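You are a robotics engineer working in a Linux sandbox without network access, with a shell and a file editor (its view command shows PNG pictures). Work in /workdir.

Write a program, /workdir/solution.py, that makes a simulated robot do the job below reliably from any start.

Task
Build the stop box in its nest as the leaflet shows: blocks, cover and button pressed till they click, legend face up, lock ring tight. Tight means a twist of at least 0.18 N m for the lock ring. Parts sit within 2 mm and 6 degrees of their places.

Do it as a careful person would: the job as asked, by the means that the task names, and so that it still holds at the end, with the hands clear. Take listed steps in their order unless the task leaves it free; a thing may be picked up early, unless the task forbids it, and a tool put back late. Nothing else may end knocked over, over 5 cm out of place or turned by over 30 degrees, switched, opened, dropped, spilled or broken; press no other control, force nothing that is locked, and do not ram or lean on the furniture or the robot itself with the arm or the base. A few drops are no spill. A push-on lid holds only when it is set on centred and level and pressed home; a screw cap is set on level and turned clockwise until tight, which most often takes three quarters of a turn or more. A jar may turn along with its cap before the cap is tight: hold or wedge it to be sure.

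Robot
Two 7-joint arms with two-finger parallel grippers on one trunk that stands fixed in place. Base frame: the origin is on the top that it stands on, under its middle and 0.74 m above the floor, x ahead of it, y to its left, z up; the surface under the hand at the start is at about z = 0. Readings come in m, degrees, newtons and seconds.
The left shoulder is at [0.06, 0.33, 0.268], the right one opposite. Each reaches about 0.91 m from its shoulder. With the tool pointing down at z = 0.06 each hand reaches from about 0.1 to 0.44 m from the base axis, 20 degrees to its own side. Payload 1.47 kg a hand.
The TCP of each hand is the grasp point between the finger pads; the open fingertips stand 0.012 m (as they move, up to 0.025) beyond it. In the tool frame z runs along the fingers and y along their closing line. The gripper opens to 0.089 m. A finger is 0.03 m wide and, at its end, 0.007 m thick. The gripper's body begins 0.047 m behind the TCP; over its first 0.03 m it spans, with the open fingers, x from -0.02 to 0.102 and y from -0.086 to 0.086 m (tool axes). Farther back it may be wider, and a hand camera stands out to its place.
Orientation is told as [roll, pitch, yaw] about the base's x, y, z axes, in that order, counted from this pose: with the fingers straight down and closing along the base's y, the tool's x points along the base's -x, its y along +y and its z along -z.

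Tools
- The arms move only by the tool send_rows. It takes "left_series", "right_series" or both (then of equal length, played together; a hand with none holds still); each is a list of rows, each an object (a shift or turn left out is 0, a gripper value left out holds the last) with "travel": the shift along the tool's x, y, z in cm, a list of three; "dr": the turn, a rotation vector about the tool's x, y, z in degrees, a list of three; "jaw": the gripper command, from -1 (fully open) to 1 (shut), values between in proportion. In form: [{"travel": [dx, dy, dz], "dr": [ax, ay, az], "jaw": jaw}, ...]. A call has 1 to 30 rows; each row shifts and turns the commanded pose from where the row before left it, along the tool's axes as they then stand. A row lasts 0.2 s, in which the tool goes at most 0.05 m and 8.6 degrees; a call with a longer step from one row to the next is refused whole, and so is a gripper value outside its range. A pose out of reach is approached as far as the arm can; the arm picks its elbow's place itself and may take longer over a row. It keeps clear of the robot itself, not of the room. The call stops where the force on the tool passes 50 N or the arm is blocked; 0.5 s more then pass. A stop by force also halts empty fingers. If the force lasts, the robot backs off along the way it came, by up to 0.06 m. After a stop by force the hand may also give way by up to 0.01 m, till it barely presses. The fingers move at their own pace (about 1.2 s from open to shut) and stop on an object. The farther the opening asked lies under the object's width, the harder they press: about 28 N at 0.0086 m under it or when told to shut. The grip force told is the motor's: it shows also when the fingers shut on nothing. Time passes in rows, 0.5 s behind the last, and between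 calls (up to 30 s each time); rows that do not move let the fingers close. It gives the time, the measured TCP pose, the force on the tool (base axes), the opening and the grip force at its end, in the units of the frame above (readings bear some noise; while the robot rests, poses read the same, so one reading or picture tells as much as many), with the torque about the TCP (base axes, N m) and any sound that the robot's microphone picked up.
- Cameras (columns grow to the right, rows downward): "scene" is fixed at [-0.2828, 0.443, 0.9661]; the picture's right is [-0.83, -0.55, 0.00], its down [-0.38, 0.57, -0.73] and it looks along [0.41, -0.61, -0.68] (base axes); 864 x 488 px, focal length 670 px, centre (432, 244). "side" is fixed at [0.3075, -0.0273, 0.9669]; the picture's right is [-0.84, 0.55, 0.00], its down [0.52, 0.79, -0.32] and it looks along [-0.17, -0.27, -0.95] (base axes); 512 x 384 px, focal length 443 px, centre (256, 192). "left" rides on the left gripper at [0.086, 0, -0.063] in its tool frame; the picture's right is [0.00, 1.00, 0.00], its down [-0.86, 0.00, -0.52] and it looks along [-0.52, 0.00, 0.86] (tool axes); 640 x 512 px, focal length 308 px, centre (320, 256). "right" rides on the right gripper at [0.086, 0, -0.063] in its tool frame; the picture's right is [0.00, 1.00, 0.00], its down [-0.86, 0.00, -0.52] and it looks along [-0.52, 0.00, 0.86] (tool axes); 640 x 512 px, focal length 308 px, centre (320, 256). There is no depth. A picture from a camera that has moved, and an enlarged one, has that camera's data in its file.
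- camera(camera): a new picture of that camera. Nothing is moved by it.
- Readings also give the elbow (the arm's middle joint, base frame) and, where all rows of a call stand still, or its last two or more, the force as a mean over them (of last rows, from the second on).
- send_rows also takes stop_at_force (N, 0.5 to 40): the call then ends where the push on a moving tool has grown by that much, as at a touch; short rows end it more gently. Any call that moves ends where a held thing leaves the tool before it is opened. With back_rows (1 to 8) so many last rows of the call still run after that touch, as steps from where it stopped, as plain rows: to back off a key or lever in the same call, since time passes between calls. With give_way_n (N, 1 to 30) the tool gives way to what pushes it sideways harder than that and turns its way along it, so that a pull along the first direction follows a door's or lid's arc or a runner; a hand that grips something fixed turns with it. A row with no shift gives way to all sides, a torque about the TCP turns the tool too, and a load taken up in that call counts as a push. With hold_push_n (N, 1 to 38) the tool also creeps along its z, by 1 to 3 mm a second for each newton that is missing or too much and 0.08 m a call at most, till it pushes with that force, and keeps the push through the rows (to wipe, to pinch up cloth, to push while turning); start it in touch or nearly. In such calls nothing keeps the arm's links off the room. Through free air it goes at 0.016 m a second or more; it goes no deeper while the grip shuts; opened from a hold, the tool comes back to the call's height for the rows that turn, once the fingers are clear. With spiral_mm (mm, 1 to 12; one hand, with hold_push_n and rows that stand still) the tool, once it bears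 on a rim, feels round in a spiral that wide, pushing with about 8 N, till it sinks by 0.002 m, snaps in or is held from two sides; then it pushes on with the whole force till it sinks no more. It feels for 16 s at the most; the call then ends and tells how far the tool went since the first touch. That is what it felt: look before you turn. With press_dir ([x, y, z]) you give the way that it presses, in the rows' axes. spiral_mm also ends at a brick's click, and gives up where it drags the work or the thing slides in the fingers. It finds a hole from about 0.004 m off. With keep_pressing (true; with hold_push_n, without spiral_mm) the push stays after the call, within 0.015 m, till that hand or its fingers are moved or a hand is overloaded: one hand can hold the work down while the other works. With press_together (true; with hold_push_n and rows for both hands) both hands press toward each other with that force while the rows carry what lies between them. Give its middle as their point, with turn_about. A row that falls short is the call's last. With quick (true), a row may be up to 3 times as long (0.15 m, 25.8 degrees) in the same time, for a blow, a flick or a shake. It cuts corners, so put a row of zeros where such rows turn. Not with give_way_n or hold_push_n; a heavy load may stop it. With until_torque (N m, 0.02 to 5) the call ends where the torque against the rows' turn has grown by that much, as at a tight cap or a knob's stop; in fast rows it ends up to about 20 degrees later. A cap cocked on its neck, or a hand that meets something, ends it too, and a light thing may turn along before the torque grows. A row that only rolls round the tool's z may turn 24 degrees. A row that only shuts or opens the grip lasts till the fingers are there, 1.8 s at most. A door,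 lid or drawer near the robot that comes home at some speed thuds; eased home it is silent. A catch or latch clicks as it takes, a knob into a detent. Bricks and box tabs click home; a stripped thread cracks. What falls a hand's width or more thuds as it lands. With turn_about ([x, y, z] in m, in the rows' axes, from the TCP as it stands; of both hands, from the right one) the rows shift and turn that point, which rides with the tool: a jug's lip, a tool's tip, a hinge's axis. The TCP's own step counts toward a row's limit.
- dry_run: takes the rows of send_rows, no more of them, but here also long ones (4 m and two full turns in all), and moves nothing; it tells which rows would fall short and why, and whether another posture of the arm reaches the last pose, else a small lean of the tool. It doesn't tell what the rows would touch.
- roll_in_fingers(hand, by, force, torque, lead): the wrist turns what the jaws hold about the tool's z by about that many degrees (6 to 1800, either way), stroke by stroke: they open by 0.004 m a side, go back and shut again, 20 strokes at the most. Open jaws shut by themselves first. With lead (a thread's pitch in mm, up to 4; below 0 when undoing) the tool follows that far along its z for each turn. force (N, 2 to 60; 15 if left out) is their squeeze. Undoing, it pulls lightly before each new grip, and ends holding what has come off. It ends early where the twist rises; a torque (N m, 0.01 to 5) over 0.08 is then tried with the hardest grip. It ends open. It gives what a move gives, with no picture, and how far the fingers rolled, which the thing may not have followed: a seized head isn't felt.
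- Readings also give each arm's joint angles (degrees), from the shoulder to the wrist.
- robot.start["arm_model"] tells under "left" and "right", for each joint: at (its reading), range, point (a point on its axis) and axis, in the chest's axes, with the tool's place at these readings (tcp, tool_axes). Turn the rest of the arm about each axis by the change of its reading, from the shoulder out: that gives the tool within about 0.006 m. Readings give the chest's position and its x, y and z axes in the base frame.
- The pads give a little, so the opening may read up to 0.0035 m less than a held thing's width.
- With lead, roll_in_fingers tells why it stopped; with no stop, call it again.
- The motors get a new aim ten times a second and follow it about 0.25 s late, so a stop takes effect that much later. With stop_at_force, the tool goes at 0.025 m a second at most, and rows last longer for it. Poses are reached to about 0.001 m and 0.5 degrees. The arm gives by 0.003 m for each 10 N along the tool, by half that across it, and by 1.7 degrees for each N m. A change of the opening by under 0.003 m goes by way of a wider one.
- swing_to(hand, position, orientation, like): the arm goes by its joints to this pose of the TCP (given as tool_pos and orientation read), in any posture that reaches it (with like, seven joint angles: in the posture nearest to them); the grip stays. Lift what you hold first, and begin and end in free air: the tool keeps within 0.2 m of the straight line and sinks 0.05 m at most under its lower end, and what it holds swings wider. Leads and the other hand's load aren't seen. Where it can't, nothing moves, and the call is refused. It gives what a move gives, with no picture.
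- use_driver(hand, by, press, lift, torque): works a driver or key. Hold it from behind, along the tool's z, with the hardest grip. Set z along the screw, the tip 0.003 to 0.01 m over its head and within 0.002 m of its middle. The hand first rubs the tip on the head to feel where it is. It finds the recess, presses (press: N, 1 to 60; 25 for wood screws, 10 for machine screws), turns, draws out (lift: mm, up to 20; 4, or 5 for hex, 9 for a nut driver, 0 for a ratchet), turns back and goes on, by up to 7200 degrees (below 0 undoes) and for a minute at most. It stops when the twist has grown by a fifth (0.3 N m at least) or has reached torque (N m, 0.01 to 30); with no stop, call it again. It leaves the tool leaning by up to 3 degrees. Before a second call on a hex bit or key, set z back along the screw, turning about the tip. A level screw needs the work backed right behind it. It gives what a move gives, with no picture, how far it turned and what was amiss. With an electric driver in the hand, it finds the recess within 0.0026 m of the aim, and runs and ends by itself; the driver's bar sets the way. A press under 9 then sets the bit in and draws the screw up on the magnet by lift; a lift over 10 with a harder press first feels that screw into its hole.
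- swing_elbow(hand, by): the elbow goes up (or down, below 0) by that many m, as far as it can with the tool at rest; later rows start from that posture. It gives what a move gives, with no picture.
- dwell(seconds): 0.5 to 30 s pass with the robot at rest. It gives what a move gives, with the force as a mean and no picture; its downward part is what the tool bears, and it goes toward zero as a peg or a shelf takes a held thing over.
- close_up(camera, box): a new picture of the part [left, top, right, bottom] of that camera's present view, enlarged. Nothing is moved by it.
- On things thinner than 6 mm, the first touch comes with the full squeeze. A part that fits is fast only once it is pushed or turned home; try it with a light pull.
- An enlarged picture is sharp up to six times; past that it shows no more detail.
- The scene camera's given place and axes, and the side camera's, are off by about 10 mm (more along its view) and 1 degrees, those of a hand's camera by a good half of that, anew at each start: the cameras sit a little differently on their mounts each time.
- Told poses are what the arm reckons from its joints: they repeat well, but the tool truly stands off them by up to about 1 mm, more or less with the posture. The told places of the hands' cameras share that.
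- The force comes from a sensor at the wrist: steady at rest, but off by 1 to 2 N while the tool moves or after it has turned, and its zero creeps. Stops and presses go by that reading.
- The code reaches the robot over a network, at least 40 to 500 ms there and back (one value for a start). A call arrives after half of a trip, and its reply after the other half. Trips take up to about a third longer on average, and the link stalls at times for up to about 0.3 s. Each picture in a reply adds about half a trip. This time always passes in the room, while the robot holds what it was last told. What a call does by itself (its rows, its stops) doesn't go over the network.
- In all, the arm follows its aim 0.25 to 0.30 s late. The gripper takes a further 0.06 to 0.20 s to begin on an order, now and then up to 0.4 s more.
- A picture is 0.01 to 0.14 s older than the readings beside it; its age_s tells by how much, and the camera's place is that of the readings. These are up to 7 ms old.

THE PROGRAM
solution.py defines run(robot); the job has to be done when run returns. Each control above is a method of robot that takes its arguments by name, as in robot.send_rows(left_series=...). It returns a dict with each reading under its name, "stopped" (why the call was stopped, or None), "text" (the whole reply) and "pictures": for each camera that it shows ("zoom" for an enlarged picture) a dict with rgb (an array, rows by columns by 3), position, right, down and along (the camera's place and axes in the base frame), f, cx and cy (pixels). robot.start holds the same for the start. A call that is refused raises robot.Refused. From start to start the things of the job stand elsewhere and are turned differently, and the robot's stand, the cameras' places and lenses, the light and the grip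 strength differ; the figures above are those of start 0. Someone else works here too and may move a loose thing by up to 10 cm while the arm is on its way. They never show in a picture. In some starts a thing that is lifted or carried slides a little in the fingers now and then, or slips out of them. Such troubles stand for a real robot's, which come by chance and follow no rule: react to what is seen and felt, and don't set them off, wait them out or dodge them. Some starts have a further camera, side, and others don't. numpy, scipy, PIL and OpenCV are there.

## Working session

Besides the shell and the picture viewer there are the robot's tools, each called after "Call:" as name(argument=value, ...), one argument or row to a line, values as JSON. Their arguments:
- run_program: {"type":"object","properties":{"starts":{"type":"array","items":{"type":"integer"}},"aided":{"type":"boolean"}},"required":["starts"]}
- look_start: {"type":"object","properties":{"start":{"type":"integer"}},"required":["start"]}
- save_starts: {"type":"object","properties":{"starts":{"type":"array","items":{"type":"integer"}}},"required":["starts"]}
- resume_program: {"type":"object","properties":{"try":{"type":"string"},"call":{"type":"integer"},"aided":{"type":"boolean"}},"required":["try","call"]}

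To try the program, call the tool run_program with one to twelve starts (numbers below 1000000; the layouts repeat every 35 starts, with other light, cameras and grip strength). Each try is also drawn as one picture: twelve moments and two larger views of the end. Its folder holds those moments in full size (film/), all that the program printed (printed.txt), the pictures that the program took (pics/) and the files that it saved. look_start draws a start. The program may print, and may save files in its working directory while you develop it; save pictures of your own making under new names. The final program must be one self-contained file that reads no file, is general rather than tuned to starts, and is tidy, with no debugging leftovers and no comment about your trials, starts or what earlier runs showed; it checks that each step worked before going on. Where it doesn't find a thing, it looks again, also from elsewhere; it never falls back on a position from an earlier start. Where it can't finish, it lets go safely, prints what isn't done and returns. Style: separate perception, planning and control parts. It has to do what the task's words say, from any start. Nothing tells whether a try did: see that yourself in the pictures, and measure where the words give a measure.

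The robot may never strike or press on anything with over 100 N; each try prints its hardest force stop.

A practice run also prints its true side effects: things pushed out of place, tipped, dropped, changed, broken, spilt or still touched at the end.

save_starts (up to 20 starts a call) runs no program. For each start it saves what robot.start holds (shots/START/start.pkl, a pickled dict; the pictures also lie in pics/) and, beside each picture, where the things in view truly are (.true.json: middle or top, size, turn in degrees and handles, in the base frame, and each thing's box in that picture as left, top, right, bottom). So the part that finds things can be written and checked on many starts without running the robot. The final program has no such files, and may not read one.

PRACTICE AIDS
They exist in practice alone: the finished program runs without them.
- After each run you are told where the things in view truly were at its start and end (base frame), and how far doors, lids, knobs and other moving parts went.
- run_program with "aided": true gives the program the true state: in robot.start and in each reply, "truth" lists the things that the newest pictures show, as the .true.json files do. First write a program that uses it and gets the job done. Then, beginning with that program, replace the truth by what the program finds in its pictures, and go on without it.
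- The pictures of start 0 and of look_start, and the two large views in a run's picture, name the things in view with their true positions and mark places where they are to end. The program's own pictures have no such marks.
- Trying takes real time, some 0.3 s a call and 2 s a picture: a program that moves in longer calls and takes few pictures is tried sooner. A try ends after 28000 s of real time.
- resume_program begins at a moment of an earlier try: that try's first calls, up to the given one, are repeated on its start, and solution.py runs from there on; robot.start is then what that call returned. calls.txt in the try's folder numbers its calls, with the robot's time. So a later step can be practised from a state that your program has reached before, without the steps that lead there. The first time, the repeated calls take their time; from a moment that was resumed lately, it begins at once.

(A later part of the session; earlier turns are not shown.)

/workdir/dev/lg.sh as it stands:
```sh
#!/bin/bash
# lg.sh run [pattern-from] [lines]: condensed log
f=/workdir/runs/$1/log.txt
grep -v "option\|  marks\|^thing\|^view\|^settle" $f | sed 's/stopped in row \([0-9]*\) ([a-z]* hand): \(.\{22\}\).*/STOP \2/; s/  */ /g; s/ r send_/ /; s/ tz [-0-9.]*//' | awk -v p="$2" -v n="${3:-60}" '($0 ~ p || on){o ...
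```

Call:
run_program(
  starts=[38,49,51,46,36,66,17,19,31,32,34,20],
  aided=true,
)

```text
start 38: the program ran to its end; ended at 634 s after 442 calls; force stops 0; side effects: none; picture: runs/034_start38/film.png
truly, at the start (base frame, m): cable gland middle [0.406, 0.225, 0.01], turned -121.0 degrees; legend plate middle [0.308, 0.19, 0.018], turned -90.0 degrees; stop box cover middle [0.288, -0.302, 0.031], turned -66.0 degrees; lock ring middle [0.315, -0.003, 0.005], turned -58.0 degrees; mushroom button middle [0.154, -0.127, 0.014], turned 129.0 degrees; red contact block middle [0.416, -0.138, 0.022], turned -142.0 degrees; green contact block middle [0.19, 0.045, 0.022], turned 174.0 degrees; red contact block middle [0.252, 0.154, 0.022], turned -20.0 degrees; leaflet middle [0.559, -0.116, 0.133], turned -91.0 degrees; stop box base middle [0.283, -0.115, 0.021], turned -90.0 degrees; worn brake disc middle [0.233, 0.34, 0.008], turned -80.0 degrees; safety goggles middle [0.468, -0.63, 0.257], turned -80.0 degrees; joint cover middle [0.273, 0.475, 0.083], turned -90.0 degrees
truly, at the end (base frame, m): cable gland middle [0.283, -0.16, 0.025], turned -90.0 degrees; legend plate middle [0.283, -0.115, 0.064], turned -91.0 degrees; stop box cover middle [0.283, -0.115, 0.06], turned -90.0 degrees; lock ring middle [0.283, -0.115, 0.07], turned -65.0 degrees; mushroom button middle [0.283, -0.115, 0.093], turned 113.0 degrees; red contact block middle [0.283, -0.131, 0.032], turned 90.0 degrees; green contact block middle [0.283, -0.115, 0.032], turned 90.0 degrees; red contact block middle [0.283, -0.099, 0.032], turned 90.0 degrees; stop box base middle [0.283, -0.115, 0.021], turned -90.0 degrees; joint cover middle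 [0.273, 0.475, 0.083], turned -90.0 degrees; leaflet middle [0.559, -0.116, 0.133], turned -91.0 degrees; leaflet middle [0.572, 0.545, 0.133], turned -90.0 degrees; worn brake disc middle [0.233, 0.34, 0.008], turned -80.0 degrees
truly, parts that move: top tool cabinet drawer slides from 0 (shut) to 375 (open) mm: 0 at the start, 0 to 0 on the way, 0 at the end
Trying again: the legend slipped out of the fingers.

start 49: the program ran to its end; ended at 674 s after 441 calls; force stops 0; side effects: none; picture: runs/034_start49/film.png
truly, at the start (base frame, m): cable gland middle [0.288, 0.205, 0.01], turned 169.0 degrees; legend plate middle [0.258, 0.14, 0.018], turned -90.0 degrees; stop box cover middle [0.188, -0.303, 0.031], turned -10.0 degrees; lock ring middle [0.331, -0.261, 0.005], turned -158.0 degrees; mushroom button middle [0.125, -0.051, 0.014], turned 151.0 degrees; red contact block middle [0.103, 0.107, 0.022], turned 16.0 degrees; green contact block middle [0.083, -0.172, 0.022], turned 64.0 degrees; red contact block middle [0.203, -0.017, 0.022], turned 132.0 degrees; safety goggles middle [0.418, -0.68, 0.257], turned -80.0 degrees; leaflet middle [0.509, -0.184, 0.133], turned -88.0 degrees; top tool cabinet drawer middle [0.316, -0.83, 0.123], slid to 0.0 (shut 0.0, open 0.375); stop box base middle [0.233, -0.165, 0.021], turned -90.0 degrees
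truly, at the end (base frame, m): cable gland middle [0.233, -0.21, 0.025], turned -91.0 degrees; legend plate middle [0.233, -0.165, 0.064], turned -91.0 degrees; stop box cover middle [0.233, -0.165, 0.06], turned -1.0 degrees; lock ring middle [0.233, -0.165, 0.07], turned 163.0 degrees; mushroom button middle [0.233, -0.165, 0.093], turned -126.0 degrees; red contact block middle [0.233, -0.149, 0.032], turned -91.0 degrees; green contact block middle [0.233, -0.165, 0.032], turned -90.0 degrees; red contact block middle [0.233, -0.181, 0.032], turned -91.0 degrees; stop box base middle [0.233, -0.165, 0.021], turned -91.0 degrees; joint cover middle [0.223, 0.425, 0.083], turned -90.0 degrees; leaflet middle [0.509, -0.184, 0.133], turned -88.0 degrees; leaflet middle [0.522, 0.495, 0.133], turned -90.0 degrees
truly, parts that move: top tool cabinet drawer slides from 0 (shut) to 375 (open) mm: 0 at the start, 0 to 0 on the way, 0 at the end
Trying again: the red block slipped out of the fingers.

start 51: the program ran to its end; ended at 566 s after 387 calls; force stops 0; side effects: none; picture: runs/034_start51/film.png
truly, at the start (base frame, m): cable gland middle [0.383, -0.066, 0.01], turned -30.0 degrees; legend plate middle [0.308, 0.19, 0.018], turned -90.0 degrees; stop box cover middle [0.252, -0.291, 0.031], turned 65.0 degrees; lock ring middle [0.341, -0.206, 0.005], turned 45.0 degrees; mushroom button middle [0.062, -0.2, 0.014], turned 73.0 degrees; red contact block middle [0.385, 0.186, 0.022], turned -125.0 degrees; green contact block middle [0.376, -0.12, 0.022], turned -111.0 degrees; red contact block middle [0.235, -0.006, 0.022], turned 37.0 degrees; safety goggles middle [0.468, -0.63, 0.257], turned -80.0 degrees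; leaflet middle [0.563, -0.093, 0.133], turned -93.0 degrees; stop box base middle [0.283, -0.115, 0.021], turned -90.0 degrees; top tool cabinet drawer middle [0.366, -0.78, 0.123], slid to 0.0 (shut 0.0, open 0.375); second tool cabinet drawer middle [0.366, -0.78, 0.015], slid to 0.0 (shut 0.0, open 0.375)
truly, at the end (base frame, m): cable gland middle [0.283, -0.16, 0.025], turned -91.0 degrees; legend plate middle [0.283, -0.115, 0.064], turned -91.0 degrees; stop box cover middle [0.283, -0.115, 0.06], turned 89.0 degrees; lock ring middle [0.283, -0.115, 0.07], turned 157.0 degrees; mushroom button middle [0.283, -0.115, 0.093], turned 177.0 degrees; red contact block middle [0.283, -0.099, 0.032], turned 89.0 degrees; green contact block middle [0.283, -0.115, 0.032], turned 89.0 degrees; red contact block middle [0.283, -0.131, 0.032], turned -91.0 degrees; stop box base middle [0.283, -0.115, 0.021], turned -91.0 degrees; leaflet middle [0.563, -0.093, 0.133], turned -93.0 degrees; leaflet middle [0.572, 0.545, 0.133], turned -90.0 degrees; worn brake disc middle [0.233, 0.34, 0.008], turned -80.0 degrees
truly, parts that move: top tool cabinet drawer slides from 0 (shut) to 375 (open) mm: 0 at the start, 0 to 0 on the way, 0 at the end; second tool cabinet drawer slides from 0 (shut) to 375 (open) mm: 0 at the start, 0 to 0 on the way, 0 at the end

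start 46: the program ran to its end; ended at 715 s after 486 calls; force stops 0; side effects: none; picture: runs/034_start46/film.png
truly, at the start (base frame, m): cable gland middle [0.278, -0.118, 0.01], turned -114.0 degrees; legend plate middle [0.358, -0.06, 0.018], turned -90.0 degrees; stop box cover middle [0.359, -0.233, 0.031], turned -4.0 degrees; lock ring middle [0.435, -0.208, 0.005], turned 72.0 degrees; mushroom button middle [0.442, -0.31, 0.014], turned 18.0 degrees; red contact block middle [0.236, -0.253, 0.022], turned 140.0 degrees; green contact block middle [0.193, -0.485, 0.022], turned -104.0 degrees; red contact block middle [0.164, -0.34, 0.022], turned 5.0 degrees; stop box base middle [0.333, -0.365, 0.021], turned -90.0 degrees; worn brake disc middle [0.283, 0.09, 0.008], turned -80.0 degrees; joint cover middle [0.323, 0.225, 0.083], turned -90.0 degrees; leaflet middle [0.61, -0.322, 0.133], turned -92.0 degrees
truly, at the end (base frame, m): cable gland middle [0.333, -0.41, 0.025], turned -90.0 degrees; legend plate middle [0.334, -0.365, 0.064], turned -90.0 degrees; stop box cover middle [0.333, -0.365, 0.06], turned 0.0 degrees; lock ring middle [0.333, -0.365, 0.07], turned -85.0 degrees; mushroom button middle [0.333, -0.365, 0.093], turned -147.0 degrees; red contact block middle [0.333, -0.381, 0.032], turned 90.0 degrees; green contact block middle [0.333, -0.365, 0.032], turned -90.0 degrees; red contact block middle [0.333, -0.349, 0.032], turned 90.0 degrees; stop box base middle [0.333, -0.365, 0.021], turned -90.0 degrees; leaflet middle [0.61, -0.322, 0.133], turned -92.0 degrees; joint cover middle [0.323, 0.225, 0.083], turned -90.0 degrees
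Trying again: the fingers did not get hold of the gland.

start 36: the program ran to its end; ended at 870 s after 625 calls; force stops 0; side effects: none; picture: runs/034_start36/film.png
truly, at the start (base frame, m): cable gland middle [0.394, -0.199, 0.01], turned 141.0 degrees; legend plate middle [0.358, -0.06, 0.018], turned -90.0 degrees; stop box cover middle [0.512, -0.597, 0.031], turned 149.0 degrees; lock ring middle [0.379, -0.465, 0.005], turned 45.0 degrees; mushroom button middle [0.315, -0.474, 0.014], turned -68.0 degrees; red contact block middle [0.16, 0.024, 0.022], turned 80.0 degrees; green contact block middle [0.203, -0.336, 0.022], turned -154.0 degrees; red contact block middle [0.288, -0.219, 0.022], turned 52.0 degrees; stop box base middle [0.333, -0.365, 0.021], turned -90.0 degrees; leaflet middle [0.562, -0.284, 0.133], turned -80.0 degrees; joint cover middle [0.323, 0.225, 0.083], turned -90.0 degrees; worn brake disc middle [0.283, 0.09, 0.008], turned -80.0 degrees; leaflet middle [0.622, 0.295, 0.133], turned -90.0 degrees
truly, at the end (base frame, m): cable gland middle [0.333, -0.41, 0.025], turned -90.0 degrees; legend plate middle [0.334, -0.365, 0.064], turned -89.0 degrees; stop box cover middle [0.333, -0.365, 0.06], turned 90.0 degrees; lock ring middle [0.333, -0.365, 0.07], turned 173.0 degrees; mushroom button middle [0.333, -0.365, 0.093], turned -27.0 degrees; red contact block middle [0.333, -0.381, 0.032], turned -90.0 degrees; green contact block middle [0.333, -0.365, 0.032], turned 90.0 degrees; red contact block middle [0.333, -0.349, 0.032], turned -90.0 degrees; stop box base middle [0.333, -0.365, 0.021], turned -90.0 degrees; leaflet middle [0.562, -0.284, 0.133], turned -80.0 degrees; joint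 cover middle [0.323, 0.225, 0.083], turned -90.0 degrees
Trying again: the gland slipped out of the fingers.
Trying again: the cover slipped out of the fingers.
Trying again: the button slipped out of the fingers.

start 66: the program ran to its end; ended at 621 s after 411 calls; force stops 0; side effects: none; picture: runs/034_start66/film.png
truly, at the start (base frame, m): cable gland middle [0.175, -0.001, 0.01], turned 119.0 degrees; legend plate middle [0.258, 0.14, 0.018], turned -90.0 degrees; stop box cover middle [0.096, -0.211, 0.031], turned -41.0 degrees; lock ring middle [0.198, -0.063, 0.005], turned 64.0 degrees; mushroom button middle [0.187, -0.354, 0.014], turned 144.0 degrees; red contact block middle [0.248, 0.213, 0.022], turned 0.0 degrees; green contact block middle [0.054, 0.136, 0.022], turned 77.0 degrees; red contact block middle [0.275, -0.089, 0.022], turned -30.0 degrees; leaflet middle [0.489, -0.091, 0.133], turned -98.0 degrees; safety goggles middle [0.418, -0.68, 0.257], turned -80.0 degrees; top tool cabinet drawer middle [0.316, -0.83, 0.123], slid to 0.0 (shut 0.0, open 0.375); stop box base middle [0.233, -0.165, 0.021], turned -90.0 degrees; second tool cabinet drawer middle [0.316, -0.83, 0.015], slid to 0.0 (shut 0.0, open 0.375)
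truly, at the end (base frame, m): cable gland middle [0.232, -0.21, 0.025], turned -91.0 degrees; legend plate middle [0.233, -0.165, 0.064], turned -92.0 degrees; stop box cover middle [0.233, -0.165, 0.06], turned -91.0 degrees; lock ring middle [0.233, -0.165, 0.07], turned 27.0 degrees; mushroom button middle [0.233, -0.165, 0.093], turned 171.0 degrees; red contact block middle [0.233, -0.149, 0.032], turned -91.0 degrees; green contact block middle [0.233, -0.165, 0.032], turned 90.0 degrees; red contact block middle [0.233, -0.181, 0.032], turned 90.0 degrees; stop box base middle [0.233, -0.165, 0.021], turned -91.0 degrees; joint cover middle [0.223, 0.425, 0.083], turned -90.0 degrees; leaflet middle [0.489, -0.091, 0.133], turned -98.0 degrees; leaflet middle [0.522, 0.495, 0.133], turned -90.0 degrees
truly, parts that move: top tool cabinet drawer slides from 0 (shut) to 375 (open) mm: 0 at the start, 0 to 0 on the way, 0 at the end; second tool cabinet drawer slides from 0 (shut) to 375 (open) mm: 0 at the start, 0 to 0 on the way, 0 at the end

start 17: the program ran to its end; ended at 1088 s after 771 calls; force stops 0; side effects: none; picture: runs/034_start17/film.png
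truly, at the start (base frame, m): cable gland middle [0.279, -0.037, 0.01], turned 146.0 degrees; legend plate middle [0.358, -0.06, 0.018], turned -90.0 degrees; stop box cover middle [0.182, -0.293, 0.031], turned -154.0 degrees; lock ring middle [0.339, -0.481, 0.005], turned 67.0 degrees; mushroom button middle [0.251, -0.478, 0.014], turned -111.0 degrees; red contact block middle [0.225, -0.389, 0.022], turned 16.0 degrees; green contact block middle [0.369, -0.243, 0.022], turned -170.0 degrees; red contact block middle [0.45, 0.024, 0.022], turned 156.0 degrees; worn brake disc middle [0.283, 0.09, 0.008], turned -80.0 degrees; joint cover middle [0.323, 0.225, 0.083], turned -90.0 degrees; leaflet middle [0.594, -0.324, 0.133], turned -99.0 degrees; leaflet middle [0.622, 0.295, 0.133], turned -90.0 degrees; stop box base middle [0.333, -0.365, 0.021], turned -90.0 degrees
truly, at the end (base frame, m): cable gland middle [0.333, -0.41, 0.025], turned -90.0 degrees; legend plate middle [0.333, -0.365, 0.064], turned -89.0 degrees; stop box cover middle [0.333, -0.365, 0.06], turned 180.0 degrees; lock ring middle [0.333, -0.365, 0.071], turned 43.0 degrees; mushroom button middle [0.251, -0.478, 0.014], turned -111.0 degrees; green contact block middle [0.333, -0.365, 0.032], turned 89.0 degrees; red contact block middle [0.333, -0.381, 0.032], turned 89.0 degrees; stop box base middle [0.333, -0.365, 0.021], turned -90.0 degrees; leaflet middle [0.594, -0.324, 0.133], turned -99.0 degrees; joint cover middle [0.323, 0.225, 0.083], turned -90.0 degrees
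Stopped: the lock ring did not get tight. Not done: ring, button.

start 19: the program ran to its end; ended at 590 s after 411 calls; force stops 0; side effects: none; picture: runs/034_start19/film.png
truly, at the start (base frame, m): cable gland middle [0.362, -0.237, 0.01], turned -28.0 degrees; legend plate middle [0.358, -0.06, 0.018], turned -90.0 degrees; stop box cover middle [0.242, -0.18, 0.031], turned -126.0 degrees; lock ring middle [0.466, -0.446, 0.005], turned -140.0 degrees; mushroom button middle [0.238, -0.627, 0.014], turned -179.0 degrees; red contact block middle [0.433, -0.229, 0.022], turned -151.0 degrees; green contact block middle [0.227, -0.515, 0.022], turned 122.0 degrees; red contact block middle [0.172, -0.37, 0.022], turned -8.0 degrees; leaflet middle [0.628, -0.314, 0.133], turned -92.0 degrees; worn brake disc middle [0.283, 0.09, 0.008], turned -80.0 degrees; joint cover middle [0.323, 0.225, 0.083], turned -90.0 degrees; stop box base middle [0.333, -0.365, 0.021], turned -90.0 degrees; leaflet middle [0.622, 0.295, 0.133], turned -90.0 degrees
truly, at the end (base frame, m): cable gland middle [0.333, -0.41, 0.025], turned -91.0 degrees; legend plate middle [0.333, -0.365, 0.064], turned -91.0 degrees; stop box cover middle [0.333, -0.365, 0.06], turned 180.0 degrees; lock ring middle [0.333, -0.365, 0.07], turned 17.0 degrees; mushroom button middle [0.333, -0.365, 0.093], turned 123.0 degrees; red contact block middle [0.333, -0.381, 0.032], turned -90.0 degrees; green contact block middle [0.333, -0.365, 0.032], turned 89.0 degrees; red contact block middle [0.333, -0.349, 0.032], turned 90.0 degrees; stop box base middle [0.333, -0.365, 0.021], turned -91.0 degrees; leaflet middle [0.628, -0.314, 0.133], turned -92.0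 degrees; joint cover middle [0.323, 0.225, 0.083], turned -90.0 degrees

start 31: the program ran to its end; ended at 1123 s after 705 calls; force stops 1, the hardest at 84 N; side effects: none; picture: runs/034_start31/film.png
truly, at the start (base frame, m): cable gland middle [0.175, -0.001, 0.01], turned 119.0 degrees; legend plate middle [0.258, 0.14, 0.018], turned -90.0 degrees; stop box cover middle [0.096, -0.211, 0.031], turned -41.0 degrees; lock ring middle [0.198, -0.063, 0.005], turned 64.0 degrees; mushroom button middle [0.187, -0.354, 0.014], turned 144.0 degrees; red contact block middle [0.248, 0.213, 0.022], turned 0.0 degrees; green contact block middle [0.054, 0.136, 0.022], turned 77.0 degrees; red contact block middle [0.275, -0.089, 0.022], turned -30.0 degrees; safety goggles middle [0.418, -0.68, 0.257], turned -80.0 degrees; leaflet middle [0.489, -0.091, 0.133], turned -98.0 degrees; stop box base middle [0.233, -0.165, 0.021], turned -90.0 degrees; top tool cabinet drawer middle [0.316, -0.83, 0.123], slid to 0.0 (shut 0.0, open 0.375); second tool cabinet drawer middle [0.316, -0.83, 0.015], slid to 0.0 (shut 0.0, open 0.375)
truly, at the end (base frame, m): cable gland middle [0.233, -0.21, 0.025], turned -90.0 degrees; legend plate middle [0.233, -0.165, 0.064], turned -91.0 degrees; stop box cover middle [0.233, -0.165, 0.06], turned -90.0 degrees; lock ring middle [0.233, -0.165, 0.07], turned 83.0 degrees; mushroom button middle [0.233, -0.165, 0.093], turned -170.0 degrees; red contact block middle [0.233, -0.181, 0.032], turned -90.0 degrees; green contact block middle [0.233, -0.165, 0.032], turned 90.0 degrees; red contact block middle [0.233, -0.149, 0.032], turned 90.0 degrees; stop box base middle [0.233, -0.165, 0.021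], turned -90.0 degrees; leaflet middle [0.489, -0.091, 0.133], turned -98.0 degrees; leaflet middle [0.522, 0.495, 0.133], turned -90.0 degrees
truly, parts that move: top tool cabinet drawer slides from 0 (shut) to 375 (open) mm: 0 at the start, 0 to 0 on the way, 0 at the end; second tool cabinet drawer slides from 0 (shut) to 375 (open) mm: 0 at the start, 0 to 0 on the way, 0 at the end
Trying again: the cover slipped out of the fingers.
Trying again: the legend slipped out of the fingers.
Trying again: the legend is not seen on its seat.
Trying again: the ring is no longer where it was.

start 32: the program ran to its end; ended at 600 s after 420 calls; force stops 0; side effects: none; picture: runs/034_start32/film.png
truly, at the start (base frame, m): cable gland middle [0.196, -0.306, 0.01], turned -58.0 degrees; legend plate middle [0.358, -0.06, 0.018], turned -90.0 degrees; stop box cover middle [0.233, -0.51, 0.031], turned 2.0 degrees; lock ring middle [0.266, -0.153, 0.005], turned 84.0 degrees; mushroom button middle [0.342, -0.254, 0.014], turned -108.0 degrees; red contact block middle [0.264, -0.055, 0.022], turned -65.0 degrees; green contact block middle [0.351, -0.12, 0.022], turned 45.0 degrees; red contact block middle [0.437, -0.392, 0.022], turned 29.0 degrees; stop box base middle [0.333, -0.365, 0.021], turned -90.0 degrees; leaflet middle [0.568, -0.201, 0.133], turned -90.0 degrees; worn brake disc middle [0.283, 0.09, 0.008], turned -80.0 degrees; joint cover middle [0.323, 0.225, 0.083], turned -90.0 degrees
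truly, at the end (base frame, m): cable gland middle [0.333, -0.41, 0.025], turned -91.0 degrees; legend plate middle [0.333, -0.365, 0.064], turned -92.0 degrees; stop box cover middle [0.333, -0.365, 0.06], turned 89.0 degrees; lock ring middle [0.333, -0.365, 0.07], turned 32.0 degrees; mushroom button middle [0.333, -0.365, 0.093], turned -153.0 degrees; red contact block middle [0.333, -0.381, 0.032], turned 89.0 degrees; green contact block middle [0.333, -0.365, 0.032], turned -91.0 degrees; red contact block middle [0.333, -0.349, 0.032], turned 89.0 degrees; stop box base middle [0.333, -0.365, 0.021], turned -91.0 degrees; leaflet middle [0.568, -0.201, 0.133], turned -90.0 degrees; joint cover middle [0.323, 0.225, 0.083], turned -90.0 degrees

start 34: the program ran to its end; ended at 879 s after 540 calls; force stops 0; side effects: none; picture: runs/034_start34/film.png
truly, at the start (base frame, m): cable gland middle [0.181, -0.147, 0.01], turned -2.0 degrees; legend plate middle [0.358, -0.06, 0.018], turned -90.0 degrees; stop box cover middle [0.359, -0.221, 0.031], turned -141.0 degrees; lock ring middle [0.234, -0.507, 0.005], turned 79.0 degrees; mushroom button middle [0.412, -0.398, 0.014], turned -34.0 degrees; red contact block middle [0.268, -0.093, 0.022], turned -119.0 degrees; green contact block middle [0.183, -0.335, 0.022], turned 94.0 degrees; red contact block middle [0.471, -0.183, 0.022], turned -162.0 degrees; stop box base middle [0.333, -0.365, 0.021], turned -90.0 degrees; leaflet middle [0.616, -0.273, 0.133], turned -94.0 degrees; worn brake disc middle [0.283, 0.09, 0.008], turned -80.0 degrees; joint cover middle [0.323, 0.225, 0.083], turned -90.0 degrees
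truly, at the end (base frame, m): cable gland middle [0.333, -0.41, 0.025], turned -90.0 degrees; legend plate middle [0.333, -0.365, 0.064], turned -89.0 degrees; stop box cover middle [0.333, -0.365, 0.06], turned 180.0 degrees; lock ring middle [0.333, -0.365, 0.07], turned 116.0 degrees; mushroom button middle [0.333, -0.365, 0.093], turned -5.0 degrees; red contact block middle [0.333, -0.381, 0.032], turned 90.0 degrees; green contact block middle [0.333, -0.365, 0.032], turned -91.0 degrees; red contact block middle [0.333, -0.349, 0.032], turned 90.0 degrees; stop box base middle [0.333, -0.365, 0.021], turned -90.0 degrees; leaflet middle [0.616, -0.273, 0.133], turned -94.0 degrees; joint cover middle [0.323, 0.225, 0.083], turned -90.0 degrees
Trying again: the red block slipped out of the fingers.
Trying again: the hand did not get over the box.

start 20: the program ran to its end; ended at 785 s after 497 calls; force stops 0; side effects: none; picture: runs/034_start20/film.png
truly, at the start (base frame, m): cable gland middle [0.174, -0.375, 0.01], turned -138.0 degrees; legend plate middle [0.358, -0.06, 0.018], turned -90.0 degrees; stop box cover middle [0.292, -0.483, 0.031], turned -103.0 degrees; lock ring middle [0.325, -0.227, 0.005], turned -4.0 degrees; mushroom button middle [0.453, -0.465, 0.014], turned 139.0 degrees; red contact block middle [0.233, -0.324, 0.022], turned 83.0 degrees; green contact block middle [0.202, -0.228, 0.022], turned -171.0 degrees; red contact block middle [0.433, -0.251, 0.022], turned 74.0 degrees; joint cover middle [0.323, 0.225, 0.083], turned -90.0 degrees; leaflet middle [0.598, -0.373, 0.133], turned -89.0 degrees; stop box base middle [0.333, -0.365, 0.021], turned -90.0 degrees; safety goggles middle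 [0.518, -0.88, 0.257], turned -80.0 degrees; leaflet middle [0.622, 0.295, 0.133], turned -90.0 degrees
truly, at the end (base frame, m): cable gland middle [0.333, -0.41, 0.025], turned -90.0 degrees; legend plate middle [0.333, -0.365, 0.064], turned -91.0 degrees; stop box cover middle [0.333, -0.365, 0.06], turned 0.0 degrees; lock ring middle [0.333, -0.365, 0.07], turned -27.0 degrees; mushroom button middle [0.334, -0.365, 0.093], turned -40.0 degrees; red contact block middle [0.333, -0.349, 0.032], turned 90.0 degrees; green contact block middle [0.333, -0.365, 0.032], turned 90.0 degrees; red contact block middle [0.333, -0.381, 0.032], turned 90.0 degrees; stop box base middle [0.333, -0.365, 0.021], turned -90.0 degrees; leaflet middle [0.598, -0.373, 0.133], turned -89.0 degrees
Trying again: the red block slipped out of the fingers.
Trying again: the green block slipped out of the fingers.
```

```bash
cd /workdir; dev/lg.sh 034_start17 "^STEP ring" 400 | awk 'NR>10 && NR<48 || NR>85 && NR<135' | cut -c1-130; grep "^tighten" runs/034_start17/log.txt | tr '\n' ';'
```

```text
 379.8  11 [ 339.2 -480.7 26.8 -45. ] F [ 0. -0.2 0.2] gap 47.7 0.0 J [ -2 0 160 17]
 381.3  1 [ 339.2 -480.6 26.8 -45. ] F [-0.1 -0.2 0.1] gap 32.9 26.9 J [ -2 0 160 17]
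 382.7  3 [ 339.4 -480.5 31.9 -45. ] F [-0.2 0. -0.2] gap 32.9 27.0 J [ -3 0 160 17]
 384.4  4 [ 339.5 -480.6 81.7 -45. ] F [ 0.1 0. -0.2] gap 32.9 26.6 J [-14 0 159 17]
 385.8  3 [ 338.8 -480.2 149.6 -45. ] F [-0.4 0.5 -0.4] gap 32.9 26.6 J [-24 -1 154 17]
 387.2 r swing 0 [ 332.7 -364.1 150.3 0.4] F [ 0. -0.1 -0.3] gap 32.9 26.7 J [-34 0 161 -7]
 388.3  1 [ 333.2 -364.6 140.1 0.2] F [0.2 0. 0.3] gap 32.9 26.8 J [-33 0 162 -7]
 389.6  3 [ 333.3 -364.7 124.9 0.2] F [ 0. 0.1 -0.1] gap 32.9 26.5 J [-31 0 163 -7]
fit ring [-0.06 0.18 -0.37 0.04 0.17 -0. ] 0.88
box [0.01 0.64 0. ] yaw -0.1 [0.98]
truth ring err [0.3 0.05 0.47] yaw -66.9 tilt 0 lean 0.1 [0.098, 0.108]
AIMERR ring part [ 0.3 -0.05 -0.47] box [0.15 0.47] rel [-0.15 0.52]
 392.4 r dwell 0 [ 333.2 -364.7 124.8 0.2] F [ 0.1 -0.2 -0.1] gap 32.9 27.1 J [-31 0 163 -7]
 393.4  1 [ 333.2 -364.7 124.8 0.2] F [ 0.2 -0.1 -0.1] gap 32.9 26.7 J [-31 0 163 -7]
 397.1  15 [ 332.9 -365.1 101. 0.2] F [-0.3 0.1 0.3] gap 32.9 26.7 J [-27 0 165 -7] STOP the force on the tool 
insert [0 0] short by 0.6
 398.4  1 [ 332.9 -365.1 101. 0.2] F [-0.2 0.1 0. ] gap 44.1 0.1 J [-27 0 165 -7]
 399.7  3 [ 332.9 -365.1 135. 0.2] F [ 0. 0. -0.6] gap 44.1 0.1 J [-32 0 163 -7]
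truth ring err [0.09 0.11 0. ] yaw 158.0 tilt 0 lean 0.0 [0.074, 0.084]
fit ring [-0.29 -0.28 -0.25 -0. -0. -0. ] 0.83
 401.0  1 [ 333. -364.8 149.6 0.2] F [ 0. 0.2 -0.4] gap 44.1 0.0 J [-34 0 161 -7]
 402.5  1 [ 333.1 -364.8 149.6 0.2] F [-0.2 0. -0.4] gap 69.2 0.0 J [-34 0 161 -7]
 403.6 r swing 0 [ 333.5 -364.6 150.6 -7.1] F [-0.3 0.1 -0.3] gap 69.2 0.0 J [-34 0 161 0]
 404.7  1 [ 333.4 -364.8 145.4 -7. ] F [-0.2 0.1 -0.2] gap 69.2 0.1 J [-34 0 161 0]
fit legend [-0.93 0.07 -1.24 -0. 0. 0. ] 0.94
lettering 0.2931825816631317 -88.95707352161709
 406.1  1 [ 333.5 -364.7 149.9 -7. ] F [ 0. 0. -0.5] gap 69.2 0.1 J [-34 0 161 0]
 407.4  1 [ 333.7 -364.7 149.9 -7.3] F [-0.1 0.1 -0.3] gap 44.1 0.2 J [-34 0 161 0]
 410.5 r swing 0 [ 333.3 -364.6 150.7 100.7] F [-0.1 0.5 0.3] gap 44.1 0.0 J [ -34 0 161 -108]
 411.8  1 [ 333. -365. 125.9 100.6] F [-0.3 0.4 0.2] gap 44.1 0.0 J [ -31 0 163 -108]
 413.5  5 [ 333.3 -365.1 100.8 100.7] F [-0.3 -0.1 0.3] gap 44.1 0.0 J [ -27 -1 165 -108]
 414.6  1 [ 333.3 -365.1 100.9 100.7] F [-0.3 -0.2 0.4] gap 32.9 9.2 J [ -27 -1 165 -108]
 416.3  9 [ 333.2 -365.2 100.6 42.1] F [-0.3 -0.4 0.1] gap 32.9 9.4 J [-27 10 165 -54] STOP the torque grew by the
 417.6  1 [ 333.1 -365.2 100.6 42.1] F [-0.1 -0.1 -0.4] gap 44.5 0.1 J [-27 10 165 -54]
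 418.8  2 [ 333.5 -365. 150.3 42.1] F [ 0.7 -0.1 -0.3] gap 44.5 0.0 J [-35 9 161 -54]
 420.8 r swing 0 [ 333.1 -365.1 150. -7.2] F [ 0. 0.1 -0.5] gap 44.5 0.0 J [-34 0 161 0]
 422.1  2 [ 333.5 -364.9 124.8 -7.1] F [ 0.1 -0.1 -0.4] gap 44.5 0.0 J [-31 0 163 0]
 480.9  1 [ 333. -365. 98.8 -62.6] F [0.3 0.2 0.3] gap 32.9 28.2 J [-27 11 166 50]
 481.9  1 [ 333. -365. 98.8 -64.1] F [0.1 0.2 0.2] gap 32.9 27.9 J [-27 12 166 51]
 482.8  1 [ 333. -365. 98.8 -65.8] F [ 0. -0.2 0.3] gap 32.9 28.0 J [-27 12 166 52]
 483.7  1 [ 333. -365. 98.8 -67.4] F [0. 0. 0.3] gap 32.9 27.8 J [-27 12 166 54]
 484.6  1 [ 332.9 -365. 98.8 -68.8] F [-0.1 0.2 0.4] gap 32.9 27.6 J [-27 12 166 55]
 485.6  1 [ 333. -365. 98.8 -70.3] F [0.1 0.3 0.4] gap 32.9 28.0 J [-27 13 166 56]
 486.5  1 [ 333. -365. 98.8 -71.8] F [0.1 0.4 0.5] gap 32.9 28.0 J [-27 13 166 58]
 487.5  1 [ 333. -365. 98.8 -73.3] F [0.2 0.1 0.2] gap 32.9 28.1 J [-27 13 166 59]
 488.8  1 [ 333. -365.1 98.7 -73.3] F [0.3 0.1 0.2] gap 44.1 0.1 J [-27 13 166 59]
tighten 0.0 -0.01 -0.03
 490.4  3 [ 333.3 -364.6 150.4 -73.4] F [0.1 0.3 0. ] gap 44.1 0.0 J [-35 12 161 59]
 494.6 r swing 0 [ 333.2 -364.7 150.4 100.8] F [0. 0.2 0.3] gap 44.1 0.1 J [ -34 0 161 -108]
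 495.9  2 [ 333. -365.1 123.8 100.7] F [0.1 0.3 0.4] gap 44.1 0.1 J [ -31 -1 164 -108]
 497.6  5 [ 333.5 -364.4 98.9 100.7] F [ 0.1 0.1 -0.1] gap 44.1 0.0 J [ -26 -1 165 -108]
 499.0  1 [ 333.4 -364.4 98.9 100.7] F [-0.5 0. -0.1] gap 32.9 9.7 J [ -26 -1 166 -108]
 500.3  9 [ 333.3 -364.6 98.7 53.8] F [-0.8 -0.4 0.3] gap 32.9 9.3 J [-27 9 166 -66] STOP the torque grew by the
 501.7  1 [ 333.4 -364.5 98.6 53.7] F [ 0. -0.3 -0.3] gap 44.5 0.2 J [-27 9 166 -66]
 503.0  3 [ 333.7 -364.3 149.5 53.7] F [ 0.1 -0.3 -0.5] gap 44.5 0.1 J [-34 8 161 -65]
 505.2 r swing 0 [ 333.6 -365. 150.6 -7.4] F [ 0.2 -0.4 -0.7] gap 44.5 0.0 J [-34 0 161 0]
 506.5  2 [ 333. -364.6 122.9 -7.2] F [ 0.4 -0.4 -0.4] gap 44.5 0.0 J [-31 0 164 0]
 508.3  5 [ 333. -364.8 97.7 -7.2] F [0.1 0.1 0.1] gap 44.5 0.1 J [-26 0 166 0]
 509.8  1 [ 332.9 -364.8 97.8 -7.2] F [ 0. -0.1 0.4] gap 32.9 27.7 J [-26 0 166 0]
 516.6  30 [ 333.1 -364.7 97.6 -52.3] F [-0.1 -0.2 0.2] gap 32.9 27.6 J [-27 9 166 41]
 517.5  1 [ 333.1 -364.7 97.6 -53.8] F [-0.2 0. 0.3] gap 32.9 27.9 J [-27 10 166 42]
 518.5  1 [ 333.1 -364.6 97.6 -55.4] F [-0.1 -0.2 0.4] gap 32.9 27.8 J [-27 10 166 43]
 519.4  1 [ 333.1 -364.6 97.6 -56.8] F [-0.1 0. 0.4] gap 32.9 27.9 J [-27 10 166 45]
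 520.3  1 [ 333.1 -364.7 97.6 -58.3] F [-0.1 -0.2 0.3] gap 32.9 27.5 J [-27 10 166 46]
 521.2  1 [ 333.1 -364.7 97.6 -60. ] F [0.1 0.1 0.4] gap 32.9 27.9 J [-27 11 166 48]
 522.2  1 [ 333.1 -364.7 97.6 -61.4] F [0. 0. 0.1] gap 32.9 27.6 J [-27 11 166 49]
 523.1  1 [ 333.1 -364.7 97.6 -62.6] F [0. 0. 0.4] gap 32.9 28.8 J [-27 11 166 50]
 524.0  1 [ 333.1 -364.7 97.6 -64.1] F [-0.1 -0.1 0.5] gap 32.9 28.1 J [-27 12 166 51]
 525.0  1 [ 333.1 -364.7 97.6 -65.6] F [-0.1 -0.3 0.6] gap 32.9 28.0 J [-27 12 166 53]
 525.9  1 [ 333.1 -364.7 97.6 -67.2] F [-0.2 -0.2 0.6] gap 32.9 27.8 J [-27 12 166 54]
 526.8  1 [ 333.1 -364.7 97.6 -68.7] F [-0.3 0. 0.4] gap 32.9 27.7 J [-27 13 166 55]
 527.8  1 [ 333.1 -364.7 97.6 -70.3] F [-0.2 0.1 0.5] gap 32.9 27.9 J [-27 13 166 57]
 528.7  1 [ 333.1 -364.7 97.6 -72. ] F [-0.2 0. 0.5] gap 32.9 27.8 J [-27 13 166 58]
 529.6  1 [ 333.1 -364.7 97.6 -73.4] F [-0.3 -0.4 0.5] gap 32.9 27.7 J [-27 14 166 60]
 531.0  1 [ 333.1 -364.7 97.5 -73.4] F [ 0. -0.2 0.5] gap 43.5 0.1 J [-27 14 166 60]
tighten 0.0 -0.01 -0.04
 532.4  3 [ 332.4 -364.4 150.5 -73.4] F [0. 0. 0.2] gap 43.5 0.1 J [-35 12 161 59]
 536.6 r swing 0 [ 332.9 -364.4 150.6 100.6] F [-0.2 -0.2 0.3] gap 43.5 0.1 J [ -34 0 161 -108]
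 537.9  2 [ 333.1 -364.9 123.3 100.6] F [-0.2 0.1 0.7] gap 43.5 0.0 J [ -30 0 164 -108]
 539.6  5 [ 333. -364.7 98.1 100.6] F [-0.2 0. -0.1] gap 43.5 0.2 J [ -26 0 166 -108]
 541.0  1 [ 333. -364.6 98.2 100.6] F [ 0. -0.1 0.1] gap 32.9 9.5 J [ -26 0 166 -108]
 542.4  9 [ 333.2 -364.8 98. 49.2] F [ 0.3 0.3 -0.3] gap 32.9 9.2 J [-27 8 166 -61] STOP the torque grew by the
 543.6  1 [ 333.2 -364.8 98. 49.2] F [ 0. 0. -0.3] gap 44.5 0.0 J [-26 8 166 -61]
 544.9  3 [ 333.1 -364.6 150.2 49.2] F [ 0.4 -0.2 -0.6] gap 44.5 0.0 J [-35 7 161 -61]
 547.0 r swing 0 [ 333.2 -364.3 150.2 -7.3] F [ 0.3 -0.1 -0.7] gap 44.5 0.1 J [-34 0 161 0]
 548.4  2 [ 333.3 -364.5 122.1 -7.3] F [ 0.1 -0.1 -0.3] gap 44.5 0.1 J [-30 0 164 0]
tighten 0.0 -0.03 -0.05;tighten 0.0 -0.01 -0.03;tighten 0.0 -0.01 -0.04;tighten 0.0 -0.03 -0.04;tighten 0.0 -0.03 -0.05;tighten 0.0 -0.02 -0.04;tighten -0.01 -0.02 -0.05;tighten 0.0 -0.02 -0.05;tighten 0.0 -0.03 -0.05;tighten 0.0 -0.02 -0.04;tighten 0.0 -0.01 -0.04;tighten 0.0 -0.02 -0.04;tighten 0.0 -0.02 -0.04;tighten -0.01 -0.02 -0.04;tighten 0.0 -0.03 -0.05;tighten 0.0 -0.03 -0.05;
```

```bash
cd /workdir; grep -n "passed\|50 N\|blocked" runs/034_start31/log.txt | cut -c1-250; grep -n "^STEP\|^MISHAP\|^locate\|^GRASP\|^PUT\|^SLIP\|^insert" runs/034_start31/log.txt | cut -c1-190 | tail -50
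```

```text
741:    708.0 r swing 0 [ 524.3 -463.5  419.9  -19. ] F [-3.3 -0.3  2.1] tz 0.02 gap 88.8 0.0 J [21 -1 56  3] stopped (right hand): the force on the tool passed its limit at 84 N (the readings are from after the stop); t
209:insert [-0.75 -0.  ] short by 19.6
216:insert [0.75 0.  ] short by 13.2
227:STEP cover
228:GRASP cover right [  96.63 -212.24   -0.     48.  ] lean 0 tool [ 111.29 -195.96   28.36   48.  ] tilt 15 68 84 False cost 7
248:PUT ASIDE [288.     0.61   6.8   59.98] lean 0 True
280:locate cover 1.75 flat 1.64 [287.18  -0.91  33.96] lean 1.2 0.0
286:GRASP cover right [287.24  -0.91   0.01 -30.46] lean 0 tool [287.24  -0.91  31.9   59.54] tilt 0 68 83 True cost -16
303:SLIPPED cover
304:MISHAP the cover slipped out of the fingers
334:locate cover 1.76 flat 1.68 [295.36  -1.04  33.66] lean 0.6 0.0
340:GRASP cover right [295.31  -1.11   0.01 145.78] lean 0 tool [295.31  -1.11  31.9   55.78] tilt 0 68 83 True cost -16
368:insert [0 0] short by 0.7
374:STEP legend
375:GRASP legend right [259.25 138.99  16.   -89.91] lean 0 tool [259.25 138.99  34.65  45.09] tilt 0 58 73 True cost -3
394:SLIPPED legend
395:MISHAP the legend slipped out of the fingers
428:locate legend 1.26 flat 1.24 [237.03 -40.14  26.41] lean 103.5 90.0
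460:locate legend 1.93 flat 1.93 [234.47 -21.03   1.5 ] lean 179.8 180.0
465:GRASP legend right [ 234.48  -21.04    2.9  -143.65] lean 180 tool [234.05 -21.58  25.5   51.35] tilt 31 58 74 False cost 55
485:PUT ASIDE [335.4  -62.29  30.93  -9.85] lean 77 False
511:locate legend 1.80 flat 1.70 [322.66 -40.77   0.69] lean 0.3 0.0
516:GRASP legend right [322.59 -40.68  -0.    75.03] lean 0 tool [322.59 -40.68  20.65 165.03] tilt 0 58 73 True cost -14
544:insert [0 0] short by 0.6
551:MISHAP the legend is not seen on its seat
585:locate legend 1.22 flat 0.40 [ 233.21 -166.01   63.32] lean 2.8 180.0
635:locate legend 0.89 flat 0.31 [ 398.42 -205.31   49.03] lean 37.9 180.0
658:locate legend 0.89 flat 0.61 [417.7  -80.88  57.92] lean 100.6 90.0
682:locate legend 0.61 flat 0.43 [429.63  52.51  33.37] lean 72.1 90.0
708:locate legend 0.51 flat 0.35 [-122.3  -807.02   23.82] lean 152.2 180.0
737:locate legend 0.53 flat 0.28 [-438.35 -487.6    59.6 ] lean 174.2 180.0
762:locate legend 0.06 flat 0.02 [-161.47  -13.33   38.44] lean 158.8 180.0
790:locate legend 0.04 flat 0.08 [-161.17 -500.95    3.59] lean 165.2 180.0
819:locate legend 0.60 flat 0.28 [-256.21 -551.37   58.65] lean 170.7 180.0
849:locate legend 0.63 flat 0.36 [-267.02 -486.29   61.42] lean 166.5 180.0
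880:locate legend 0.35 flat 0.22 [-213.14 -561.43   41.35] lean 161.4 180.0
885:STEP ring
886:GRASP ring right [200.55 -63.78   0.     0.  ] lean 0 tool [200.55 -63.78  26.44  75.  ] tilt 0 32.8 47.8 True cost -16
893:MISHAP the ring is no longer where it was
923:locate ring 1.41 flat 1.39 [158.5    0.12   5.25] lean 0.8 0.0
927:GRASP ring right [158.53   0.18   0.   123.17] lean 0 tool [158.53   0.18  26.44  18.17] tilt 0 32.8 47.8 True cost -15
955:insert [0 0] short by 0.5
1038:STEP button
1039:GRASP button right [ 185.45 -355.46    0.      0.  ] lean 0 tool [ 192.61 -357.38   29.32  -15.  ] tilt 31 39.6 55.6 False cost 9
1060:PUT ASIDE [208.26 -16.03  -1.4   55.  ] lean 0 True
1062:GRASP button right [208.26 -16.03   0.    55.  ] lean 0 tool [208.26 -16.03  32.87  70.  ] tilt 0 39.6 54.6 True cost -16
1088:insert [0 0] short by 10.3
1095:insert [-0.75 -0.  ] short by 9.5
1102:insert [0.75 0.  ] short by 9.6
1118:insert [0 0] short by 9.3
1125:insert [-0.9 -0. ] short by 3.8
```

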